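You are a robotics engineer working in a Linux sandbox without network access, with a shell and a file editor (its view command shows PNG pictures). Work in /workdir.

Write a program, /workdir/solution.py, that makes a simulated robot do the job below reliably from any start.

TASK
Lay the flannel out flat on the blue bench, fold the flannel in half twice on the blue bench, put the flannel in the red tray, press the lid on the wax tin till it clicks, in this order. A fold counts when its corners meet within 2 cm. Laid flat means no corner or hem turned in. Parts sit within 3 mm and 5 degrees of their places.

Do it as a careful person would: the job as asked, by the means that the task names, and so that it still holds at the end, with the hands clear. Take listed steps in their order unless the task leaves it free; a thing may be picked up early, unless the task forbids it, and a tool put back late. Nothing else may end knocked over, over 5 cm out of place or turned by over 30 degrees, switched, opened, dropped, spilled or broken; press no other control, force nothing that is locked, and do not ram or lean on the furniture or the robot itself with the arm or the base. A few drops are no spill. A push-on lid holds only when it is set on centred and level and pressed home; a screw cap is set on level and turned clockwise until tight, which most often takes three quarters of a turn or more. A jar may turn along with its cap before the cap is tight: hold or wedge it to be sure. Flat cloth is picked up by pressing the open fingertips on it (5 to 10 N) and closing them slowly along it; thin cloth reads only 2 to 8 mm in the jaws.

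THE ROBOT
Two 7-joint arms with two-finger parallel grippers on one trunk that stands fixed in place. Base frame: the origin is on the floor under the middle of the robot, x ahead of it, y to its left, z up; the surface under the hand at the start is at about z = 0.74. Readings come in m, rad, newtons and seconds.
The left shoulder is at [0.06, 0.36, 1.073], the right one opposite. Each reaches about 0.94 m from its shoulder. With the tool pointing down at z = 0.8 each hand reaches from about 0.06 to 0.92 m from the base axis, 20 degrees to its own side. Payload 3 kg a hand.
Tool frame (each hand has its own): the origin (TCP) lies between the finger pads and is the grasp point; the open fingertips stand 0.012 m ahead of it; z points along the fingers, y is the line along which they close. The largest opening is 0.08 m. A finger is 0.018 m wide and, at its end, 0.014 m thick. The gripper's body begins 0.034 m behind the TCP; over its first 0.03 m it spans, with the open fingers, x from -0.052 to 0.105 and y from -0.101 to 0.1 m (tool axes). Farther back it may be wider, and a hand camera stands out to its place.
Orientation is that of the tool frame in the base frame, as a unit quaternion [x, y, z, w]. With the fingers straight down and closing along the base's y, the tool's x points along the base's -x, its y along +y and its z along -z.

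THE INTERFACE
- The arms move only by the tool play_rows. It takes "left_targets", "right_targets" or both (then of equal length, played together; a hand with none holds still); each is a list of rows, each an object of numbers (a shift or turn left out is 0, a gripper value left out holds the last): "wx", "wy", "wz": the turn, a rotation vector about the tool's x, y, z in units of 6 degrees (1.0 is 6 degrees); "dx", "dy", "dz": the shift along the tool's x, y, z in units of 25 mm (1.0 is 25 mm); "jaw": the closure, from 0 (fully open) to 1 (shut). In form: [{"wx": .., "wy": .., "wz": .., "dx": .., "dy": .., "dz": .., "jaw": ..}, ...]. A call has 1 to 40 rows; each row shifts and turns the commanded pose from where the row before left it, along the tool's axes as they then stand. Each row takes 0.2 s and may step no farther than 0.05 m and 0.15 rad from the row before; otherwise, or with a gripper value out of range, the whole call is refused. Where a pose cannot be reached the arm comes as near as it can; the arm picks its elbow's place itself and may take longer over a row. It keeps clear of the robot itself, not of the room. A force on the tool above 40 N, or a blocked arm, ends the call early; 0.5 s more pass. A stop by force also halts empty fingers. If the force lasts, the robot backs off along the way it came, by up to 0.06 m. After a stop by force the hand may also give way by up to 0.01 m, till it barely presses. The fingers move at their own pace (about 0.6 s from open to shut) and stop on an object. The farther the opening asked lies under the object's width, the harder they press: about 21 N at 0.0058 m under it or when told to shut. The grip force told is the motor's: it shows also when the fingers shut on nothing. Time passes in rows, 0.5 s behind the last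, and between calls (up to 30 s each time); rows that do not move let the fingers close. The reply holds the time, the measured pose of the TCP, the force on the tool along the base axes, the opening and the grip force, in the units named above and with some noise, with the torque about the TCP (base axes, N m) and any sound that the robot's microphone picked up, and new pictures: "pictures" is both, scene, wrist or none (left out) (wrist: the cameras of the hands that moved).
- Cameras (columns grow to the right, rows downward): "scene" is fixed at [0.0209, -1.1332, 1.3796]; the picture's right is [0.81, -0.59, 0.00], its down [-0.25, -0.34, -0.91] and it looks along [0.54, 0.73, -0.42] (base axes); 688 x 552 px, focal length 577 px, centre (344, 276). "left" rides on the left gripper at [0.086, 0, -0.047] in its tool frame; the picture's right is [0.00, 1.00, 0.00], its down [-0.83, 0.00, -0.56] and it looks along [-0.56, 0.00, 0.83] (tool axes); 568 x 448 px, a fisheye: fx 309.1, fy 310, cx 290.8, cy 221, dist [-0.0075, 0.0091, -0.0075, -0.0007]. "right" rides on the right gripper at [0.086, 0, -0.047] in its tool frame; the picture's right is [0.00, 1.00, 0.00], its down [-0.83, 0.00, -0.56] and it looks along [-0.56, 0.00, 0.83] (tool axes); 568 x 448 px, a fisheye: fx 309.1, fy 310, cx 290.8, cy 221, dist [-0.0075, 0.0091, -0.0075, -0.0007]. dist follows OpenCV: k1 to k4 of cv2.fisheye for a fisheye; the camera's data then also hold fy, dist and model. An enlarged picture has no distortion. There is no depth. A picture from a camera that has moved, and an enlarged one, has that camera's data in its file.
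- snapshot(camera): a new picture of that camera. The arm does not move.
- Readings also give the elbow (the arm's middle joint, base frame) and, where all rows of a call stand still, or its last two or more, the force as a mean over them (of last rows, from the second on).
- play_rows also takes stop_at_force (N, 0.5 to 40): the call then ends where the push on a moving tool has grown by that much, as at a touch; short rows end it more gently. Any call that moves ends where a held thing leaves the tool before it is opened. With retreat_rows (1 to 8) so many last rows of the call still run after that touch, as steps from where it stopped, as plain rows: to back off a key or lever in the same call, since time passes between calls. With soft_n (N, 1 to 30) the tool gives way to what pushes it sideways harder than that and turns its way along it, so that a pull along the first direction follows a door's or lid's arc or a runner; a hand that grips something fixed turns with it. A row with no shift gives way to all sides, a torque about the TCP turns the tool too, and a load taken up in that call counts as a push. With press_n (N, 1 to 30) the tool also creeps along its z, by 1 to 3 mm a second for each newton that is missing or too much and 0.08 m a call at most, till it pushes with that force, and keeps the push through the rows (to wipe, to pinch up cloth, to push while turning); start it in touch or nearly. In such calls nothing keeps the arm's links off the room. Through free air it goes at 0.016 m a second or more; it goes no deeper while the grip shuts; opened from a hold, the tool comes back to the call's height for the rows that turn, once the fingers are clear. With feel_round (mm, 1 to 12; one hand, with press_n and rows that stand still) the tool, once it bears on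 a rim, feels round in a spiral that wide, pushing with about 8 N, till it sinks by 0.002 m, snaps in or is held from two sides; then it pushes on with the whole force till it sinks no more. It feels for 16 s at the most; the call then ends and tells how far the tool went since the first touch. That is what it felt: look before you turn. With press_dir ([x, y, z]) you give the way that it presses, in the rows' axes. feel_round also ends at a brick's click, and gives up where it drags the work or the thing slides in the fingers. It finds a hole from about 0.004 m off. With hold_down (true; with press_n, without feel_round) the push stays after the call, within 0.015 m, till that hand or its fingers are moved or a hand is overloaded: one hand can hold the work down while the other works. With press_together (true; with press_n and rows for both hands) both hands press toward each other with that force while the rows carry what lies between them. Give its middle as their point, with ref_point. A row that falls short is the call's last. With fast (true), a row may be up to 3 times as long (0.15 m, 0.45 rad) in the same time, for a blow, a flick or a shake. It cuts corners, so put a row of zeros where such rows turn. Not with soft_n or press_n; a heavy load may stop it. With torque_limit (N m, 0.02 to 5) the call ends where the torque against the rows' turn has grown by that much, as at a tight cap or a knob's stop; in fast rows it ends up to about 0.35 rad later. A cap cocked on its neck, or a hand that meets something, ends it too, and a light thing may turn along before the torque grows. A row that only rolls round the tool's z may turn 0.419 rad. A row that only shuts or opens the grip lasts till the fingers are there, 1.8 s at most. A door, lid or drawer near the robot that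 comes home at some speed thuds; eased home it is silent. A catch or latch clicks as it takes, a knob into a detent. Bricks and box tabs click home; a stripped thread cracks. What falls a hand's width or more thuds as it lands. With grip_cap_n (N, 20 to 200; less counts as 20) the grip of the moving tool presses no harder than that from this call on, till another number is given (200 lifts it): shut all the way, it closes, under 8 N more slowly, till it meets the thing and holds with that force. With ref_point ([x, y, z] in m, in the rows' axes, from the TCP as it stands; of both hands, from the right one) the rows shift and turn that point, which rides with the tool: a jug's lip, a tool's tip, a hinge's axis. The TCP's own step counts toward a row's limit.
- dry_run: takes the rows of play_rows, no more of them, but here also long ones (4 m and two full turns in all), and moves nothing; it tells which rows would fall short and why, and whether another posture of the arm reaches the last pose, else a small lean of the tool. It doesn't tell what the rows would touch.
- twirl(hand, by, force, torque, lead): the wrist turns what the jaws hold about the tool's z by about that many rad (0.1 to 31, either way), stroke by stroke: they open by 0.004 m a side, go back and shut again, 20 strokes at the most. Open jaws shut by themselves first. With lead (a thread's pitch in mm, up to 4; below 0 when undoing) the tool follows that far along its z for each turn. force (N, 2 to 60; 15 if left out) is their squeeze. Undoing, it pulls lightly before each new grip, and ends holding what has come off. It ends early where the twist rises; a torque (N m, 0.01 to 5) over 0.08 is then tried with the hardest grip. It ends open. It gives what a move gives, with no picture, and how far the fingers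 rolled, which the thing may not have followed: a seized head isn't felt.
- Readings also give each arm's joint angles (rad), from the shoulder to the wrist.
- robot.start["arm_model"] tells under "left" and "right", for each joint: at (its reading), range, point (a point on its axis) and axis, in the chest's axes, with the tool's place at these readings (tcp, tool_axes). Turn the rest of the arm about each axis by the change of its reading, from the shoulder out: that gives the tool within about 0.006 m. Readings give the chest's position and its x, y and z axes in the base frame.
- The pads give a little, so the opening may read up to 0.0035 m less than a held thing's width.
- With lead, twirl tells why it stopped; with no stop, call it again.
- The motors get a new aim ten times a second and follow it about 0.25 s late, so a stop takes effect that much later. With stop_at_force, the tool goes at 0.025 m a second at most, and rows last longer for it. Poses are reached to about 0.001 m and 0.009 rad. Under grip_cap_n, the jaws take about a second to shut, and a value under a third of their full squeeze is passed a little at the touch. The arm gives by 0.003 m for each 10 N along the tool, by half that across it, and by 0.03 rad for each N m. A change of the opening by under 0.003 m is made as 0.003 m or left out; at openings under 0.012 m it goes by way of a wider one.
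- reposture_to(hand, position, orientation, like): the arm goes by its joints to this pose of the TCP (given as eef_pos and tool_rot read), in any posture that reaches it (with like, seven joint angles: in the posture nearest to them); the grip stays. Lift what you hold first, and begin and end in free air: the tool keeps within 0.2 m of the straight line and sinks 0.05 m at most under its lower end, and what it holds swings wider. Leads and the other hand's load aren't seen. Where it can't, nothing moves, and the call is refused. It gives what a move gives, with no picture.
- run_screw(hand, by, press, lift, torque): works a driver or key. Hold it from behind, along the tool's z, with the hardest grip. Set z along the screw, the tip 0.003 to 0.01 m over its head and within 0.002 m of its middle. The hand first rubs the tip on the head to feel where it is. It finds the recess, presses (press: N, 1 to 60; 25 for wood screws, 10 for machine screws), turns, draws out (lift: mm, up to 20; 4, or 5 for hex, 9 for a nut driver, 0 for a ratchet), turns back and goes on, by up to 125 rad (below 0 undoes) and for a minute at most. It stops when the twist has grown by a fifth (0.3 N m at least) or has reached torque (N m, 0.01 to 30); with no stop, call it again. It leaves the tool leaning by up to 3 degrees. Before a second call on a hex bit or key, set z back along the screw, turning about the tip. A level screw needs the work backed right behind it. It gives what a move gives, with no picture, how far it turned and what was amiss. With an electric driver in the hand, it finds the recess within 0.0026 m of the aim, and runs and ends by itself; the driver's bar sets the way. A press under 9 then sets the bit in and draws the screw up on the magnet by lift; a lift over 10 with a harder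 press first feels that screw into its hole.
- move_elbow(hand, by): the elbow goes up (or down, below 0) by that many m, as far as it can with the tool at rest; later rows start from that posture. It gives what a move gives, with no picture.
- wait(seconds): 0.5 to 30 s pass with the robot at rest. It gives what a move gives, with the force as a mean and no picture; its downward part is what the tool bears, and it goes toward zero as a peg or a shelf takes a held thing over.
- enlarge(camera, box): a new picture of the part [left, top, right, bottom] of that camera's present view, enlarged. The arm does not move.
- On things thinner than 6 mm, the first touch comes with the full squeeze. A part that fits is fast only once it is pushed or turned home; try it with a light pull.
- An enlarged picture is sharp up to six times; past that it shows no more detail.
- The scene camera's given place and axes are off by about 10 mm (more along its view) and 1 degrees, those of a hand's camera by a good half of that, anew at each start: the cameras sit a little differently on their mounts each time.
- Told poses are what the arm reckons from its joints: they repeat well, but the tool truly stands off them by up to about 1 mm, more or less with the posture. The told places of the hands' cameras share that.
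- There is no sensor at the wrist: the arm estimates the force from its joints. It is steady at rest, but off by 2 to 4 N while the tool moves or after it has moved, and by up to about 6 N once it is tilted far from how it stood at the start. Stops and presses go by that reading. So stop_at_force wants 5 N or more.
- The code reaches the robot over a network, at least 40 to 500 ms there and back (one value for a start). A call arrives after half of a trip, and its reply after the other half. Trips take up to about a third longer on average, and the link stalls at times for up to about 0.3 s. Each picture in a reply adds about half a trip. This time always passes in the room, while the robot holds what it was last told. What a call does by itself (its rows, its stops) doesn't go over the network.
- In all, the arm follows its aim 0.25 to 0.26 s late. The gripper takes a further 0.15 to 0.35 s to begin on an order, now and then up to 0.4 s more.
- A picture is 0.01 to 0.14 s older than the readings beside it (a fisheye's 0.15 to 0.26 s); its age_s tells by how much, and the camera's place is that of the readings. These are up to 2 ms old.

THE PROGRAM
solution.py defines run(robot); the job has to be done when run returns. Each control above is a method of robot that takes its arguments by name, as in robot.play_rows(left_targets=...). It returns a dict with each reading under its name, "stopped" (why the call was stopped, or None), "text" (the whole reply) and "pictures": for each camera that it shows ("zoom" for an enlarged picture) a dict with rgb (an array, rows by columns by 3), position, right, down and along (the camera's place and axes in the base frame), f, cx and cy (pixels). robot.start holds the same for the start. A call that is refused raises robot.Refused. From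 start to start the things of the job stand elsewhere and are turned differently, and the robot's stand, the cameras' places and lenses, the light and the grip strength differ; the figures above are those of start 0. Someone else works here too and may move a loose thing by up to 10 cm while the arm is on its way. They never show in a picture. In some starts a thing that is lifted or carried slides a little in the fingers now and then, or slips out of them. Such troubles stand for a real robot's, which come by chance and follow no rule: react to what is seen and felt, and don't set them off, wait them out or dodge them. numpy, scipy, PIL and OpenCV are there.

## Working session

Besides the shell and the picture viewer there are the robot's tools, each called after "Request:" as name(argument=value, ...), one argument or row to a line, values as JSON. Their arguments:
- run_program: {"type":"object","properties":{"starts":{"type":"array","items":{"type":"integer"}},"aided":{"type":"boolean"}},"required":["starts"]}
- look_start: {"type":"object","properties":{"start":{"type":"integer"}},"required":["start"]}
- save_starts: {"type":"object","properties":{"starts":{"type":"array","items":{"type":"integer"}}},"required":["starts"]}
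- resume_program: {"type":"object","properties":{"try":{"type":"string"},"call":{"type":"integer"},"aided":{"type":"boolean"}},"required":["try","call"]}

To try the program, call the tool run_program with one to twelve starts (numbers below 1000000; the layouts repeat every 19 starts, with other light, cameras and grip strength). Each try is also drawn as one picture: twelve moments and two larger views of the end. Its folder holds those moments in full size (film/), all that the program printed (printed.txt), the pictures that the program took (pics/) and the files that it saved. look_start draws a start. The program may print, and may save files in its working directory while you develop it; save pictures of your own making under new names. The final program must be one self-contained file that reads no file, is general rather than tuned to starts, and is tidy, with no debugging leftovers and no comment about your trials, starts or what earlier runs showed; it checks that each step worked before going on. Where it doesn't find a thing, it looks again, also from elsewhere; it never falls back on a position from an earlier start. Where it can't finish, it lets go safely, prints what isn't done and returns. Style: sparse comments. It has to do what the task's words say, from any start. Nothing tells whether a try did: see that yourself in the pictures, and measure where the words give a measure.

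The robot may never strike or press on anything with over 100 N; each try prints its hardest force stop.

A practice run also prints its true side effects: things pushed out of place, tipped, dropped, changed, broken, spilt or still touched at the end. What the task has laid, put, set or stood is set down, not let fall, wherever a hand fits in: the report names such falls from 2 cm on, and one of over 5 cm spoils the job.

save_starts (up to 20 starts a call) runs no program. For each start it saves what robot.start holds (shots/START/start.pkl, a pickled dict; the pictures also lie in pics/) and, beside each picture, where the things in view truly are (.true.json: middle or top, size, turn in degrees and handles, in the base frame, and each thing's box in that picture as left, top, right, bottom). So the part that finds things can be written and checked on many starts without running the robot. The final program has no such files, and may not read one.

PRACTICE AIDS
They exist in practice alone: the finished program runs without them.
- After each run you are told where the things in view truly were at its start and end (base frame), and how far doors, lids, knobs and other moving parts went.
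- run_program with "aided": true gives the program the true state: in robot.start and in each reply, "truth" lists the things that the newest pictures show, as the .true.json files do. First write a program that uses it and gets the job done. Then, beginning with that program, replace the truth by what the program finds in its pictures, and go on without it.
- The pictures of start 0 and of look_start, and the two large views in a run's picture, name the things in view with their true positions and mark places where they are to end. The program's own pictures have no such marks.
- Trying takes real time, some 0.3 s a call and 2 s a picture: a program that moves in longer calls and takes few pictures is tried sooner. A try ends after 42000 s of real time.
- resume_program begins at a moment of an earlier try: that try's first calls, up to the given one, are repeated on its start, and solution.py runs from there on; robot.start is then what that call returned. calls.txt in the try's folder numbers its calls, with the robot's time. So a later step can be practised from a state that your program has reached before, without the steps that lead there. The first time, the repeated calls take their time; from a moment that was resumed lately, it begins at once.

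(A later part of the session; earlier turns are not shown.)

```bash
cd /workdir; cat src/d_plan.py src/f_lid.py
```

```text
# ---------------------------------------------------------------- planning

# A grasp is a spot and the direction along which the fingers close. It lies this far from an edge
# that runs beside the fingers, and this far from one that the outer finger stands on.
BESIDE, BEYOND = 0.012, PINCH / 2 + 0.0105


class Bench:
    """What is known of the bench: its near edge and where the tray, the tin and the lid stand."""

    grid = Grid([0.2, -0.78], [1.02, 0.52], 0.002)

    def __init__(self, edge):
        self.edge = edge
        self.tray = self.tin = self.lid = None

    def update(self, views):
        """Takes in new views; forgets the tray's place where they speak against it."""
        right_side = Grid([self.edge, -0.75], [0.92, 0.15], 0.002)
        for name, spot, height, least in (('lid', spot_lid, LID_HEIGHT, 0.06), ('tin', spot_tin, TIN_HEIGHT, 0.2)):
            place, score = max((spot(v, right_side, BENCH + height) for v in views), key=lambda found: found[1])
            if score > least:
                setattr(self, name, place)
        middle, turn, share = self.find_tray(views)
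        if share > 0.85:
            self.tray = middle, turn
        elif share > 0.12 and self.tray and abs(middle - self.tray[0])[int(share < 0.4):].max() > 0.025:
            self.tray = None
        if self.tray:
            self.map_room()

    def find_tray(self, views):
        return find_tray(views, Grid([self.edge, -0.3], [1.0, 0.6], 0.002))

    def map_room(self):
        """Maps the room for cloth on the bench, and for fingers, which also fit into the tray."""
        to_tray = self.to_tray(self.grid.xy)
        small = [norm(self.grid.xy - p) - LID_RADIUS for p in (self.tin, self.lid) if p is not None]
        self.room = np.minimum.reduce([to_tray] + small)
        self.finger_room = np.minimum.reduce([np.abs(to_tray + 0.007) - 0.007, self.grid.xy[..., 0] - self.edge + 0.005] + small)

    def to_tray(self, xy):
        middle, turn = self.tray
        d = np.abs((xy - middle) @ heading(np.array([turn, turn + 90])).T) - TRAY_SIZE / 2
        return norm(np.maximum(d, 0)) + np.minimum(d.max(-1), 0)

    def fingers_fit(self, p):
        tips = p[:2] + np.outer(np.linspace(-1, 1, 5), (PINCH / 2 + 0.008) * heading(p[3] + 90))
        return self.grid.read(self.finger_room, tips).min() > 0.014

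    def in_reach(self, poses):
        """Whether the hands get there, and keep off the wall behind the bench."""
        return all(p[0] < self.edge + BENCH_DEPTH - 0.13 and spare_reach(h, p[:2], p[2], leaning(h, p)[4]) > 0
                   for h, p in poses.items())

    def sites(self, pair, size, turns, ways, then, lead=BESIDE, run_up=0.05):
        """Where to let go of a piece that is dragged along way * heading(turn), as (pair, way), the best first.

        size is the piece's length and width, lead how far it reaches ahead of the hands; then are
        the two spots (behind the hands, to their left) that are likely to be pinched next.
        """
        length, width = size
        middles = Grid([self.edge, -0.45], [min(0.84, self.edge + BENCH_DEPTH - 0.14), 0.12], 0.006).xy.reshape(-1, 2)
        across = np.linspace(-width / 2, width / 2, 10)
        piece = np.array([(u, v) for u in np.linspace(lead - length, lead, 10) for v in across])
        trail = np.array([(lead - length - u, v) for u in np.arange(0.025, run_up + 0.01, 0.025) for v in across])
        fingers = []
        for hand, yaw in zip(HANDS, pair.yaws):
            outward = SIDE[hand] * (pair.span + pair.slack() * np.array([0, 1])) / 2
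            fingers += [(u, v) + t * heading(yaw + 90) for u in (0, -0.025, -0.05) for v in outward for t in (-0.031, 0, 0.031)]
        found = []
        for turn, way in ((turn, way) for turn in turns for way in ways):
            axes = np.array([way * heading(turn), heading(turn + 90)])
            later = sorted(np.array(then) * [-1, 1] @ axes, key=lambda p: -p[1])
            spare, gap = [], []
            for left, right in (np.outer([1, -1], (pair.span + pair.slack()) / 2 * axes[1]), later):
                left, right = middles + left, middles + right
                spare.append(np.minimum(spare_reach('left', left, TOUCH), spare_reach('right', right, TOUCH)))
                gap.append(arm_gap(left, right) - np.minimum(0.165, norm(left - right) - 0.006))
            for hand in HANDS:
                start = middles - (length + 0.05) * axes[0] + SIDE[hand] * pair.span / 2 * axes[1]
                spare[1] = np.minimum(spare[1], np.max([spare_reach(hand, start, TOUCH + length, lean) for lean in (-30, 0, 30)], 0))
            ok = np.flatnonzero((spare[0] > 0.002) & (gap[0] > -0.02))
            spots = middles[ok, None] + np.array(fingers) @ axes
            ok = ok[np.minimum(self.grid.read(self.room, spots), spots[..., 0] - self.edge + 0.012).min(1) > 0.014]
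            if not len(ok):
                continue
            spots = middles[ok, None] + piece @ axes
            room = np.minimum(self.grid.read(self.room, spots), spots[..., 0] - self.edge - 0.008)
            swept = self.grid.read(self.room, middles[ok, None] + trail @ axes).min(1)
            score = (ease(room.min(1), 0.012) + np.minimum(room, 0).sum(1) / 0.05 + 0.5 * ease(swept, 0.012)
                     + 0.3 * ease(spare[0][ok], 0.015) + 0.3 * ease(spare[1][ok], 0.015)
                     + 0.3 * ease(gap[0][ok], 0.01) + 0.4 * ease(gap[1][ok], 0.004)
                     - 0.004 * abs(abs(turn) - turns[0]) - 1.5 * spots[..., 0].min(1))
            k = np.argmax(score)
            found.append((score[k], pair.but(middle=middles[ok[k]], turn=turn), way))
            found[-1][1].__class__.told = {**getattr(Pair, 'told', {}), (turn, way): (score[k], middles[ok[k]], turn, way, pair.span, 'room', room[k].min(), swept[k], 'spare', spare[0][ok[k]], spare[1][ok[k]], 'gap', gap[0][ok[k]], gap[1][ok[k]])}  # DBG
        [log('SITE', *[a if isinstance(a, str) else np.round(a, 3) for a in Pair.told[p.turn, w]]) for _, p, w in sorted(found, key=lambda site: -site[0])[:1]]  # DBG
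        return [site[1:] for site in sorted(found, key=lambda site: -site[0])]

    def fitting(self, cloth, *grasps):
        """The pair that takes two grasps, if the arms can."""
        grasps = sorted(grasps, key=lambda grasp: -grasp[0][1])
        poses = [pose(spot, TOUCH, bearing(closing) - 90) for spot, closing in grasps]
        if not all(spare_reach(h, p[:2], TOUCH) > 0.001 and cloth.under(p) > 0.004 and self.fingers_fit(p) for h, p in zip(HANDS, poses)):
            return None
        pair = Pair.of(*poses)
        # Each camera points away from the other hand, or at the robot.
        pair.yaws = wrap(pair.yaws + [70, -70], 180) - [70, -70]
        return pair if pair.clear() and pair.but(span=pair.span - 0.8 * pair.slack()).clear() else None


def ease(margin, scale):
    """Rises with a margin and levels off at 0 once there is plenty of it."""
    x = margin / scale
    return np.where(x > 0, -np.exp(-np.abs(x)), x - 1)


def corner_grasps(tip, way):
    """The grasps at a corner that close along and across the hem that runs the given way."""
    hem, side = tip.arms[way], tip.arms[-way]
    return (tip.point + hem * BEYOND + side * BESIDE, hem), (tip.point + hem * BESIDE + side * BEYOND, side)


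def hem_holds(cloth):
    """Holds on a hem that runs from a clean corner, as (merit, grasp, other grasp)."""
    n = len(cloth.line)
    for tip in (t for t in cloth.tips if t.square):
        for way in (-1, 1):
            run = cloth.hem(tip, way)
            for end in cloth.tips:
                length = (end.index - tip.index) * way % n
                if end.square and length < run + 15 and abs(length / 1000 - CLOTH) < 0.03:
                    merit = 1.0 - 200 * (tip.wavy + end.wavy) + min(run, 330) / 1000
                    for i, a in enumerate(corner_grasps(tip, way)):
                        for j, b in enumerate(corner_grasps(end, -way)):
                            yield merit - (0.4 if i != j else 0.1 * (i != PREFER)), a, b
            for length in range(min(run, 330) - 35, 160, -10):
                k = (tip.index + way * length) % n
                inward = heading(bearing(cloth.along[k]) + 90)
                merit = length / 1000 + min(cloth.hem(tip, -way), 100) / 2000
                for i, a in enumerate(corner_grasps(tip, way)):
                    yield merit - 0.01 * i, a, (cloth.line[k] + inward * BESIDE, cloth.along[k])


def rim_grasps(cloth):
    """Grasps just inside the outline, as (merit, grasp); those at corners are best."""
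    ends = [(t.index, 0.08 if t.square else 0.02) for t in cloth.tips] + [(k, 0) for k in range(0, len(cloth.line), 40)]
    inside = cloth.grid.xy[::2, ::2][cloth.depth[::2, ::2] > 0.009]
    for k, bonus in ends:
        near = inside[norm(inside - cloth.line[k]) < 0.06]
        for closing in heading(np.arange(0, 180, 30)):
            tips = near[:, None] + np.outer([-1, 1], (PINCH / 2 + 0.003) * closing)
            fit = near[cloth.grid.read(cloth.depth, tips).min(1) > 0.009]
            if len(fit):
                away = norm(fit - cloth.line[k])
                yield bonus - away.min(), (fit[away.argmin()], closing)


def rim_holds(cloth):
    """Holds well apart on the rim; on a wide footprint, both on one side of it."""
    grasps = list(rim_grasps(cloth))
    for i, (merit, a) in enumerate(grasps):
        for other, b in grasps[:i]:
            apart = norm(a[0] - b[0])
            if 0.13 < apart < 0.36:
                athwart = max(cloth.grid.read(cloth.depth, (a[0] + b[0]) / 2) - 0.04, 0) * (cloth.area > 0.62 * CLOTH ** 2)
                yield 0.3 * min(apart, 0.28) + merit + other - 3 * athwart, a, b


def folded(cloth, folds):
    """The footprint's corners, a long side first, if it is that of the flannel laid flat and folded so many times."""
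    corners, stray = cloth.quad()
    sides = norm(np.roll(corners, -1, 0) - corners)
    first = int(sides[1::2].sum() > sides[::2].sum())
    corners, sides = np.roll(corners, -first, 0), np.roll(sides, -first)
    blunt = max(norm(cloth.line - c).min() for c in corners)
    off = sides - CLOTH * np.tile([(1, 1), (1, 0.5), (0.5, 0.5)][folds], 2)
    skew = abs(norm(corners[0] - corners[2]) - norm(corners[1] - corners[3]))
    log('SHAPE', folds, 'off', off, 'stray %.4f blunt %.4f skew %.4f area %.3f' % (stray, blunt, skew, cloth.area / CLOTH ** 2), corners.round(3).tolist())  # DBG
    fine = -0.016 < off.min() and off.max() < 0.012 and stray < 0.01 and skew < 0.025 and blunt < (0.008, 0.012, 0.012)[folds]
    return corners if fine else None


# ---------------------------------------------------------------- the lid

class Lid:
    HAND = 'right'
    GRIP = BENCH + 0.0145
    CARRY = GRIP + TIN_HEIGHT + 0.018
    SEATED = GRIP + TIN_HEIGHT - 0.0075

    def __init__(self, cell):
        self.cell, self.arms, self.bench = cell, cell.arms, cell.bench
        self.yaw = 0.0

    def over(self, xy, z, **options):
        return self.arms.move({self.HAND: pose(xy, z, self.yaw)}, **options)

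    def view(self, xy, z):
        return self.cell.views(self.over(xy, z, rest=2, pictures='wrist'))[0]

    def height(self):
        return self.arms.place(self.HAND)[2]

    def holding(self):
        return abs(self.arms.width(self.HAND) - 2 * LID_RADIUS) < 0.005

    def park(self):
        self.arms.move(*self.cell.route(Pair([0.42, -0.05], 0, 0.7, [0, 0]), 1.0), opening=0.08)

    def locate(self, name, find, z):
        """A thing's middle, from two opposite views, in which the camera's errors cancel."""
        near = getattr(self.bench, name)
        for _ in range(3 if near is not None else 0):
            easy, found = easy_yaw(self.HAND, near), []
            for self.yaw in sorted((easy - 90, easy + 90), key=lambda yaw: abs(yaw - self.yaw)):
                found.append(find(self.view(near, z + 0.09), near, z))
            seen = [circle[:2] for circle in found if circle is not None]
            if not seen:
                break
            before, near = near, np.mean(seen, 0)
            log('FOUND', name, seen, near, {k: o['centre'] for k, o in self.arms.truth.items() if 'wax' in k})  # DBG
            if len(seen) == 2 and norm(seen[0] - seen[1]) < 0.012 and norm(near - before) < 0.02:
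                setattr(self.bench, name, near)
                return near
        setattr(self.bench, name, None)
        self.cell.find_things()
        self.park()
        raise Mishap(f'the {name} is not to be seen')

    def in_hand(self, view):
        """The lid's ring in the tool's axes, as (x, y, radius), or None."""
        tcp = self.arms.place(self.HAND)
        circle = find_lid(view, tcp[:2], tcp[2] - self.GRIP + BENCH + LID_HEIGHT, 0.035)
        if circle is not None:
            return np.r_[self.arms.rotation(self.HAND).inv().apply([*(circle[:2] - tcp[:2]), 0])[:2], circle[2]]

    def pick_up(self, lid, tin):
        """Grips the lid; returns how it lies in the fingers."""
        easy = easy_yaw(self.HAND, (lid + tin) / 2)
        self.yaw = easy + wrap(bearing(lid - tin) - easy, 180)
        circle = find_lid(self.view(lid, BENCH + 0.07), lid, BENCH + LID_HEIGHT)
        if circle is None or norm(circle[:2] - lid) > 0.007:
            raise Mishap('the lid has moved')
        self.over(lid, self.GRIP + 0.018)
        if self.over(lid, self.GRIP, stop_at_force=9)['stopped']:
            raise Mishap('something is in the way of the fingers')
        self.arms.jaws([self.HAND], 0, grip_cap_n=35)
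        ring = self.in_hand(self.view(lid, self.GRIP + 0.002))
        if not self.holding() or ring is None or norm(ring[:2]) > 0.008:
            raise Mishap('the grip on the lid is off')
        return ring

    def check_grip(self, view, ring):
        now = self.in_hand(view) if self.holding() else None
        log('INHAND', ring, now)  # DBG
        if now is None or norm(now[:2] - ring[:2]) > 0.0012 or abs(now[2] - ring[2]) > 0.0004:
            raise Mishap('the lid has slipped')

    def set_on(self, lid, tin, ring):
        self.over(lid, self.CARRY)
        view = self.view(tin + 0.06 * heading(self.yaw), self.CARRY)
        self.check_grip(view, ring)
        circle = find_tin(view, tin, BENCH + TIN_HEIGHT)
        if circle is None or norm(circle[:2] - tin) > 0.008:
            raise Mishap('the tin has moved')
        self.check_grip(self.view(tin, self.CARRY - 0.008), ring)
        self.over(tin, self.SEATED, step=0.003, stop_at_force=6)
        self.arms.stay([self.HAND], 4, press_n=7)
        if self.holding() and self.height() > self.SEATED + 0.002:
            self.arms.stay([self.HAND], 6, press_n=8, feel_round=3)
        if not self.holding() or self.height() > self.SEATED + 0.002:
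            raise Mishap('the lid does not go on')

    def press_home(self):
        """Presses till it clicks: first in the grip, then with the shut fingers on its middle."""
        arms, hands = self.arms, [self.HAND]
        middle = arms.place(self.HAND)[:2]
        for force in (18, 30):
            if not arms.clicked:
                arms.stay(hands, 6, press_n=force)
        arms.jaws(hands, 0.075)
        self.over(middle, self.CARRY)
        if not arms.clicked:
            arms.jaws(hands, 0)
            self.over(middle, self.SEATED + 0.008, stop_at_force=9)
            arms.stay(hands, 8, press_n=30)
            if not arms.clicked:
                arms.play({self.HAND: [dict(dz=0.04)] * 8})
            self.over(middle, self.CARRY)
            arms.jaws(hands, 0.08)

    def let_go(self):
        """Puts the lid back where it lay, if it is still held."""
        if self.arms.width(self.HAND) < 0.07:
            if self.holding():
                self.over(self.arms.place(self.HAND), self.CARRY + 0.01 if self.height() > self.GRIP + 0.01 else self.height())
                self.over(self.bench.lid, self.height())
                self.over(self.bench.lid, self.GRIP, stop_at_force=6)
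            self.arms.jaws([self.HAND], 0.08)
        self.over(self.arms.place(self.HAND), max(self.height(), HOVER))

    def do(self):
        self.park()
        for _ in range(8):
            try:
                tin = self.locate('tin', find_tin, BENCH + TIN_HEIGHT)
                lid = self.locate('lid', find_lid, BENCH + LID_HEIGHT)
                ring = self.pick_up(lid, tin)
                self.arms.clicked = False
                self.set_on(lid, tin, ring)
                break
            except Mishap as mishap:
                log('MISHAP', mishap)  # DBG
                trouble = mishap
                self.let_go()
        else:
            raise GiveUp(trouble)
        self.press_home()
        top = BENCH + TIN_HEIGHT + 0.003
        if find_lid(self.view(tin, top + 0.09), tin, top) is None or not self.arms.clicked:
            raise GiveUp('the lid has not clicked home')
        log('LID DONE', {k: (o['centre'], o['tilt']) for k, o in self.arms.truth.items() if 'wax' in k})  # DBG
        self.park()
```

```bash
cd /workdir; cat src/b_vis.py src/c_find.py
```

```text
# ---------------------------------------------------------------- cameras

class View:
    """A hand camera's picture with its lens; mount corrects the told place (shift, turn) in the camera's axes."""

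    def __init__(self, picture, hand, mount=None):
        self.rgb = np.ascontiguousarray(picture['rgb'])
        self.hand = hand
        self.k = np.array(picture['dist']) if picture.get('model') == 'fisheye' else None
        self.f = np.array([picture['f'], picture.get('fy', picture['f'])])
        self.c = np.array([picture['cx'], picture['cy']])
        self.above_fingers = self.c[1] + 0.29 * self.f[1]
        self.told_place = np.array(picture['position'], float)
        self.told_axes = Rotation.from_matrix(np.c_[picture['right'], picture['down'], picture['along']]).as_matrix()
        self.correct(np.zeros(6) if mount is None else mount)

    def correct(self, mount):
        self.place = self.told_place + self.told_axes @ mount[:3]
        self.axes = self.told_axes @ Rotation.from_rotvec(mount[3:6]).as_matrix()

    def bend(self, t):
        t2 = t * t
        return t * (1 + t2 * (self.k[0] + t2 * (self.k[1] + t2 * (self.k[2] + t2 * self.k[3]))))

    def project(self, points):
        q = (np.asarray(points, float) - self.place) @ self.axes
        if self.k is None:
            scale = 1 / np.maximum(q[..., 2], 1e-6)
        else:
            r = np.hypot(q[..., 0], q[..., 1]) + 1e-12
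            t = np.arctan2(r, q[..., 2])
            scale = np.where(t < 1.3, self.bend(t), 9.0) / r
        return q[..., :2] * scale[..., None] * self.f + self.c

    def rays(self, pixels):
        n = (np.asarray(pixels, float) - self.c) / self.f
        r = norm(n) + 1e-12
        t = np.arctan(r) if self.k is None else r.copy()
        for _ in range(0 if self.k is None else 4):
            t += r - self.bend(t)
        return np.concatenate([n * (np.sin(t) / r)[..., None], np.cos(t)[..., None]], -1) @ self.axes.T

    def hit(self, pixels, z):
        d = self.rays(pixels)
        return self.place + d * ((z - self.place[2]) / np.minimum(d[..., 2], -1e-3))[..., None]


class Grid:
    """A level raster over the bench; rows run along x, columns along y."""

    def __init__(self, low, high, step):
        self.low, self.step = np.array(low, float), step
        self.shape = tuple(np.ceil((np.array(high) - self.low) / step).astype(int))
        self.xy = self.low + np.stack(np.mgrid[:self.shape[0], :self.shape[1]], -1) * step

    def at(self, cells):
        return self.low + np.asarray(cells, float)[..., ::-1] * self.step

    def cell(self, xy):
        return ((np.asarray(xy, float)[..., :2] - self.low) / self.step)[..., ::-1]

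    def read(self, image, xy):
        c = np.rint(self.cell(xy)).astype(int)
        return image[np.clip(c[..., 1], 0, self.shape[0] - 1), np.clip(c[..., 0], 0, self.shape[1] - 1)]

    def warp(self, view, z, *images, lowest=None):
        """The images as seen from above on the level z, and where they cover the raster."""
        uv = view.project(np.dstack([self.xy, np.full(self.shape, z)])).astype(np.float32)
        h, w = view.rgb.shape[:2]
        seen = (uv[..., 0] > 1) & (uv[..., 0] < w - 2) & (uv[..., 1] > 1) & (uv[..., 1] < (lowest or h - 2))
        return (*(cv2.remap(image, uv[..., 0], uv[..., 1], cv2.INTER_LINEAR) for image in images), seen)


def tones(view, blur):
    """Yellowness and redness, both nearly independent of the brightness."""
    r, g, b = cv2.split(cv2.GaussianBlur(view.rgb.astype(np.float32), (0, 0), blur) + 6)
    return ((r + g) / 2 - b) / ((r + g) / 2 + b), (r - g) / (r + g)


def disc(radius):
    return cv2.getStructuringElement(cv2.MORPH_ELLIPSE, (2 * int(radius) + 1,) * 2)


def grow(mask, radius):
    return cv2.dilate(mask.astype(np.uint8), disc(radius)) > 0


def shrink(mask, radius):
    return cv2.erode(mask.astype(np.uint8), disc(radius)) > 0


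def largest(mask):
    n, labels, stats, _ = cv2.connectedComponentsWithStats(mask.astype(np.uint8), connectivity=4)
    return labels == 1 + np.argmax(stats[1:, 4]) if n > 1 else np.zeros(mask.shape, bool)


def local_mean(image, mask, sigma):
    w = mask.astype(np.float32)
    return cv2.GaussianBlur(image * w, (0, 0), sigma) / (cv2.GaussianBlur(w, (0, 0), sigma) + 1e-6)


def grain(view, grid, z):
    """The bench's fine mottling as seen from above, and where it is to be seen."""
    yellow, red = tones(view, 1.5)
    blue = ((yellow < -0.045) & (red < 0.02) & (view.rgb.max(2) > 45)).astype(np.float32)
    light, blue, seen = grid.warp(view, z, np.log(view.rgb.astype(np.float32).sum(2) + 10), blue)
    ok = shrink((blue > 0.99) & seen, 4).astype(np.float32)
    return np.clip((local_mean(light, ok, 1.0) - local_mean(light, ok, 5)) * ok, -0.03, 0.03), ok


def match_grain(views, grid, z, reach):
    """Rows of (view, other view, likeness, pixel, other pixel) for patches of the bench that two views share."""
    maps = [grain(v, grid, z) for v in views]
    half, found = 20, []
    edge = half + reach
    cover = [cv2.blur(ok, (2 * half + 1,) * 2) for _, ok in maps]
    spots = [(i, j) for i in range(edge, grid.shape[0] - edge, 26) for j in range(edge, grid.shape[1] - edge, 26)]
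    for a, b in ((a, b) for a in range(len(views)) for b in range(a)):
        for i, j in spots:
            if min(cover[a][i, j], cover[b][i, j]) < 0.85:
                continue
            score = cv2.matchTemplate(maps[b][0][i - edge:i + edge + 1, j - edge:j + edge + 1],
                                      maps[a][0][i - half:i + half + 1, j - half:j + half + 1], cv2.TM_CCOEFF_NORMED)
            _, best, _, (u, v) = cv2.minMaxLoc(score)
            if best < 0.3 or not (0 < u < 2 * reach and 0 < v < 2 * reach):
                continue
            du, dv = ((p - m) / (2 * (2 * best - p - m) + 1e-9) for m, p in
                      ((score[v, u - 1], score[v, u + 1]), (score[v - 1, u], score[v + 1, u])))
            here, there = grid.at([[j, i], [j + u + du - reach, i + v + dv - reach]])
            found.append((a, b, best, *views[a].project([*here, z]), *views[b].project([*there, z])))
    return np.array(found).reshape(-1, 7)


def calibrate(views):
    """The mounts of both hand cameras, from how their views of the bench's grain fit together."""
    grid = Grid([0.2, -0.8], [1.05, 0.6], 0.002)
    spread = np.array(([0.005] * 3 + [0.01] * 3) * 2)
    x = np.zeros(12)

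    def mount(x):
        mounts = dict(zip(HANDS, (x * spread).reshape(2, 6)))
        for v in views:
            v.correct(mounts[v.hand])
        return mounts

    def gaps(x):
        mount(x)
        out = np.zeros((len(pairs), 2))
        for n, v in enumerate(views):
            for side, sign in ((0, 1), (1, -1)):
                pick = pairs[:, side] == n
                out[pick] += sign * v.hit(pairs[pick, 3 + 2 * side:5 + 2 * side], BENCH)[:, :2]
        return out * pairs[:, 2:3]

    for reach, scale in ((20, 0.003), (8, 0.001), (3, 0.0006)):
        mount(x)
        pairs = match_grain(views, grid, BENCH, reach)
        if len(pairs) < 30:
            break
        x = least_squares(lambda x: np.r_[gaps(x).ravel() / scale, 0.6 * x], x, loss='cauchy').x
    log('CAL', len(pairs), (norm(gaps(x)) < 0.001).sum(), repr(x * spread))  # DBG
    return mount(x)


# ---------------------------------------------------------------- finding things

def around(image, radius, n=16):
    """The image's values on a circle round each cell."""
    size = image.shape[::-1]
    return np.array([cv2.warpAffine(image, np.float32([[1, 0, -u], [0, 1, -v]]), size, borderMode=cv2.BORDER_REPLICATE)
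                     for u, v in radius * heading(np.arange(n) * 360 / n)])


def best_cell(score, grid, seen, radius):
    score = np.where(shrink(seen, radius / grid.step), cv2.GaussianBlur(score, (0, 0), 0.8), -1)
    _, best, _, cell = cv2.minMaxLoc(score)
    return grid.at(cell), best


def spot_lid(view, grid, z):
    """The place of the lid's pale ring on the level z, and how well it shows."""
    light, seen = grid.warp(view, z, np.log(view.rgb[..., 0].astype(np.float32) + 20))
    inner, ring, outer = (around(light, (LID_RING + d) / grid.step) for d in (-0.006, 0, 0.0055))
    return best_cell(np.sort(ring - np.maximum(inner, outer), 0)[3:9].mean(0), grid, seen, 0.02)


def spot_tin(view, grid, z):
    """The place of the amber wax on the level z, and how well it shows."""
    yellow, seen = grid.warp(view, z, tones(view, 0.6)[0])
    yellow = np.clip(yellow, -0.05, 0.25)
    inner, outer = (around(yellow, (TIN_RADIUS + d) / grid.step) for d in (-0.007, 0.006))
    step = np.minimum(inner, np.minimum(inner.min(0), yellow) + 0.05) - outer
    return best_cell(np.sort(step, 0)[3:9].mean(0), grid, seen, 0.025)


def find_tray(views, grid):
    """The square that takes in most red and least of the bench: middle, turn and the share of it seen red."""
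    red, blue = np.zeros((2,) + grid.shape, np.float32)
    for view in views:
        yellowness, redness = tones(view, 0.7)
        r, g, b = cv2.split(view.rgb.astype(np.float32))
        masks = (redness > 0.12) & (g - b < 0.3 * (r - g)) & (r > 40), (yellowness < -0.03) & (redness < 0.02) & (b > 45)
        *masks, seen = grid.warp(view, BENCH + TRAY_RIM, *np.float32(masks), lowest=view.above_fingers)
        red, blue = np.maximum(red, masks[0] * seen), np.maximum(blue, masks[1] * seen)
    evidence, side = red * (1 - blue) - 0.5 * blue, round(TRAY_SIZE / grid.step) | 1

    def fit(turn):
        square = cv2.warpAffine(np.pad(np.ones((side, side), np.float32), side // 4),
                                cv2.getRotationMatrix2D((side // 2 + side // 4,) * 2, turn, 1), (side + side // 4 * 2,) * 2)
        _, best, _, cell = cv2.minMaxLoc(cv2.filter2D(evidence, -1, square, borderType=cv2.BORDER_CONSTANT))
        return best / side ** 2 - 2e-5 * abs(turn), tuple(grid.at(cell)), turn

    turn = max(map(fit, range(-42, 46, 6)))[2]
    share, middle, turn = max(map(fit, range(turn - 3, turn + 4)))
    log('TRAY %.2f' % share, np.array(middle), turn)  # DBG
    return np.array(middle), turn, share


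def near_edge(views, z):
    """The x of the bench's edge on the robot's side, and how well it shows."""
    grid = Grid([0.15, -0.6], [0.55, 0.3], 0.002)
    steps = []
    for view in views:
        light, seen = grid.warp(view, z, np.log(view.rgb.astype(np.float32) + 15))
        step = np.zeros(grid.shape)
        step[2:-2] = np.abs(light[4:] - light[:-4]).mean(2)
        steps.append(np.ma.array(step, mask=~shrink(seen, 3)))
    steps = np.ma.concatenate(steps, 1)
    profile = np.where(steps.count(1) > 100, np.ma.median(steps, 1).filled(0), 0)
    strong = np.flatnonzero((profile > 0.5 * profile.max()) & (profile == maximum_filter1d(profile, 9)))
    return grid.low[0] + strong[-1] * grid.step, profile.max()


def cloth_share(view):
    """For each pixel, how far it is flannel: 0.5 on the outline."""
    yellow, red = tones(view, 0.6)
    sure = largest((yellow > 0.33) & (red < 0.2))
    n, labels = cv2.connectedComponents(shrink((yellow > 0.14) & (red < 0.2), 1).astype(np.uint8), connectivity=4)
    core = (np.bincount(labels[sure], minlength=n) > 30)[labels] & (labels > 0)
    if core.sum() < 50:
        return np.zeros(yellow.shape, np.float32)
    _, g, b = cv2.split(cv2.GaussianBlur(view.rgb.astype(np.float32), (0, 0), 0.6))
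    inner, near = shrink(core, 1), grow(core, 4)
    high, low = (local_mean(g - b, mask, 4) for mask in (inner, ~near))
    return np.maximum(np.clip((g - b - low) / np.maximum(high - low, 15), 0, 1) * near, inner).astype(np.float32)


def outline(mask, grid):
    """The mask's outer border as points 1 mm apart, anticlockwise seen from above."""
    found = cv2.findContours(mask.astype(np.uint8), cv2.RETR_EXTERNAL, cv2.CHAIN_APPROX_NONE)[0]
    p = gaussian_filter1d(grid.at(max(found, key=len)[:, 0]), 1.0, axis=0, mode='wrap')
    if cross(p, np.roll(p, -1, 0)).sum() < 0:
        p = p[::-1]
    p = np.vstack([p, p[:1]])
    s = np.r_[0, np.cumsum(norm(np.diff(p, axis=0)))]
    t = np.arange(0, s[-1], 0.001)
    return np.c_[np.interp(t, s, p[:, 0]), np.interp(t, s, p[:, 1])]


class Tip:
    """A convex point of an outline; arms run back and ahead from it."""

    def __init__(self, line, index):
        n = len(line)
        back, ahead = (fit_line(line[(index + way * np.arange(3, 20)) % n]) for way in (-1, 1))
        self.index = index
        self.arms = {-1: back[1], 1: ahead[1]}
        self.angle = np.degrees(np.arccos(np.clip(back[1] @ ahead[1], -1, 1)))
        self.point = meet(back, ahead) if 40 < self.angle < 140 else line[index]
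        self.blunt = norm(line[(index + np.arange(-4, 5)) % n] - self.point).min()
        self.wavy = max(back[2], ahead[2])
        self.square = 78 < self.angle < 106 and self.blunt < 0.003 and self.wavy < 0.00045


class Cloth:
    """The flannel's footprint: what all the views that cover a spot show as flannel."""

    def __init__(self, views, z):
        self.z = z
        shares = [cloth_share(v) for v in views]
        spots = np.vstack([v.hit(np.argwhere(s > 0.5)[::23, ::-1], z)[:, :2] for v, s in zip(views, shares)])
        spots = spots[norm(spots - [0.6, -0.1]) < 0.8]
        self.area, self.whole = 0.0, False
        self.views = views  # DBG
        if len(spots) < 20:
            return
        self.grid = Grid(spots.min(0) - 0.03, spots.max(0) + 0.03, 0.001)
        share, covered = np.ones(self.grid.shape, np.float32), np.zeros(self.grid.shape, bool)
        for view, s in zip(views, shares):
            s, seen = self.grid.warp(view, z, s, lowest=view.above_fingers)
            share = np.where(seen, np.minimum(share, s), share)
            covered |= seen
        self.mask = largest((share > 0.5) & covered)
        self.area = self.mask.sum() * 1e-6
        if self.area < 0.003:
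            return
        self.whole = not (grow(self.mask, 2) & ~covered).any()
        self.middle = self.grid.xy[self.mask].mean(0)
        self.depth = cv2.distanceTransform(self.mask.astype(np.uint8), cv2.DIST_L2, 3) * 0.001
        self.line = line = outline(self.mask, self.grid)
        a, b = line - np.roll(line, 9, 0), np.roll(line, -9, 0) - line
        self.along = unit(a + b)
        self.bend = gaussian_filter1d(np.arctan2(cross(a, b), (a * b).sum(1)), 1.0, mode='wrap')
        peaks = (self.bend > 0.6) & (self.bend == maximum_filter1d(self.bend, 13, mode='wrap'))
        self.tips = [Tip(line, i) for i in np.flatnonzero(peaks)]

    def still_there(self, views, margin):
        """Whether newer views still show flannel all over the footprint."""
        for view in views:
            yellow, seen = self.grid.warp(view, self.z, tones(view, 1.0)[0], lowest=view.above_fingers)
            bare = (self.depth > margin) & seen & (yellow < 0)
            bare.sum() > 50 and log('BARE', bare.sum())  # DBG
            if bare.sum() > 300:
                return False
        return True

    def hem(self, tip, way):
        """How many mm the outline runs on from a tip without a sharp turn."""
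        ahead = (tip.index + way * np.arange(14, 380)) % len(self.line)
        heads = self.along[ahead] * way
        so_far = unit(self.line[ahead] - tip.point)
        off = (heads * so_far).sum(1) < np.cos(np.radians(32))
        off[:-8] &= off[8:]
        return 14 + (int(np.argmax(off)) if off.any() else len(off))

    def under(self, p):
        """How far inside the outline both open fingertips come down."""
        return self.grid.read(self.depth, fingertips(p)).min()

    def quad(self):
        """The corners of the four straight sides that fit the outline best, and how far it strays from them."""
        box = cv2.boxPoints(cv2.minAreaRect((self.line * 1000).astype(np.float32))).astype(float) / 1000
        corners = box if cross(box[1] - box[0], box[2] - box[1]) > 0 else box[::-1]
        for _ in range(2):
            away = np.array([to_segment(self.line, a, b) for a, b in zip(corners, np.roll(corners, -1, 0))])
            plain = norm(self.line[:, None] - corners).min(1) > 0.012
            sides = [self.line[plain & (away.argmin(0) == k)] for k in range(4)]
            if min(map(len, sides)) < 20:
                return corners, 1.0
            lines = [fit_line(side) for side in sides]
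            corners = np.array([meet(lines[k - 1], lines[k]) for k in range(4)])
        away = np.array([to_segment(self.line, a, b) for a, b in zip(corners, np.roll(corners, -1, 0))])
        return corners, away.min(0).max()


def fingertips(p):
    return p[:2] + np.outer([-1, 1], (PINCH / 2 + 0.003) * heading(p[3] + 90))


def fit_ring(view, image, rough, z, radius, edge):
    """The circle (x, y, radius) of a bright ring, or of a bright disc's edge, on the level z, or None."""
    rays = heading(np.arange(0, 360, 5.0))
    radii = radius + np.arange(-0.005, 0.005, 0.0001)
    circle = np.r_[rough, radius]
    for _ in range(2):
        spots = circle[:2] + radii[:, None] * rays[:, None]
        uv = view.project(np.dstack([spots, np.full(spots.shape[:2], z)])).astype(np.float32)
        profile = cv2.remap(image, uv[..., 0], uv[..., 1], cv2.INTER_LINEAR)
        strength = gaussian_filter1d(-profile if edge else profile, 5, axis=1, order=int(edge), mode='nearest')
        rim = spots[np.arange(len(rays)), strength.argmax(1)]
        circle = least_squares(lambda c: (norm(rim - c[:2]) - c[2]) / 0.0002, circle, loss='cauchy', x_scale=0.001).x
    scatter = np.median(abs(norm(rim - circle[:2]) - circle[2]))
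    log('RING', circle, scatter.round(5))  # DBG
    return circle if scatter < 0.0005 and abs(circle[2] - radius) < 0.003 else None


def find_lid(view, near, z, within=0.11):
    rough, score = spot_lid(view, Grid(near - within, near + within, 0.001), z)
    return fit_ring(view, view.rgb[..., 0].astype(np.float32), rough, z, LID_RING, False) if score > 0.06 else None


def find_tin(view, near, z, within=0.11):
    rough, score = spot_tin(view, Grid(near - within, near + within, 0.001), z)
    return fit_ring(view, tones(view, 0.6)[0], rough, z, TIN_RADIUS - 0.001, True) if score > 0.15 else None
```

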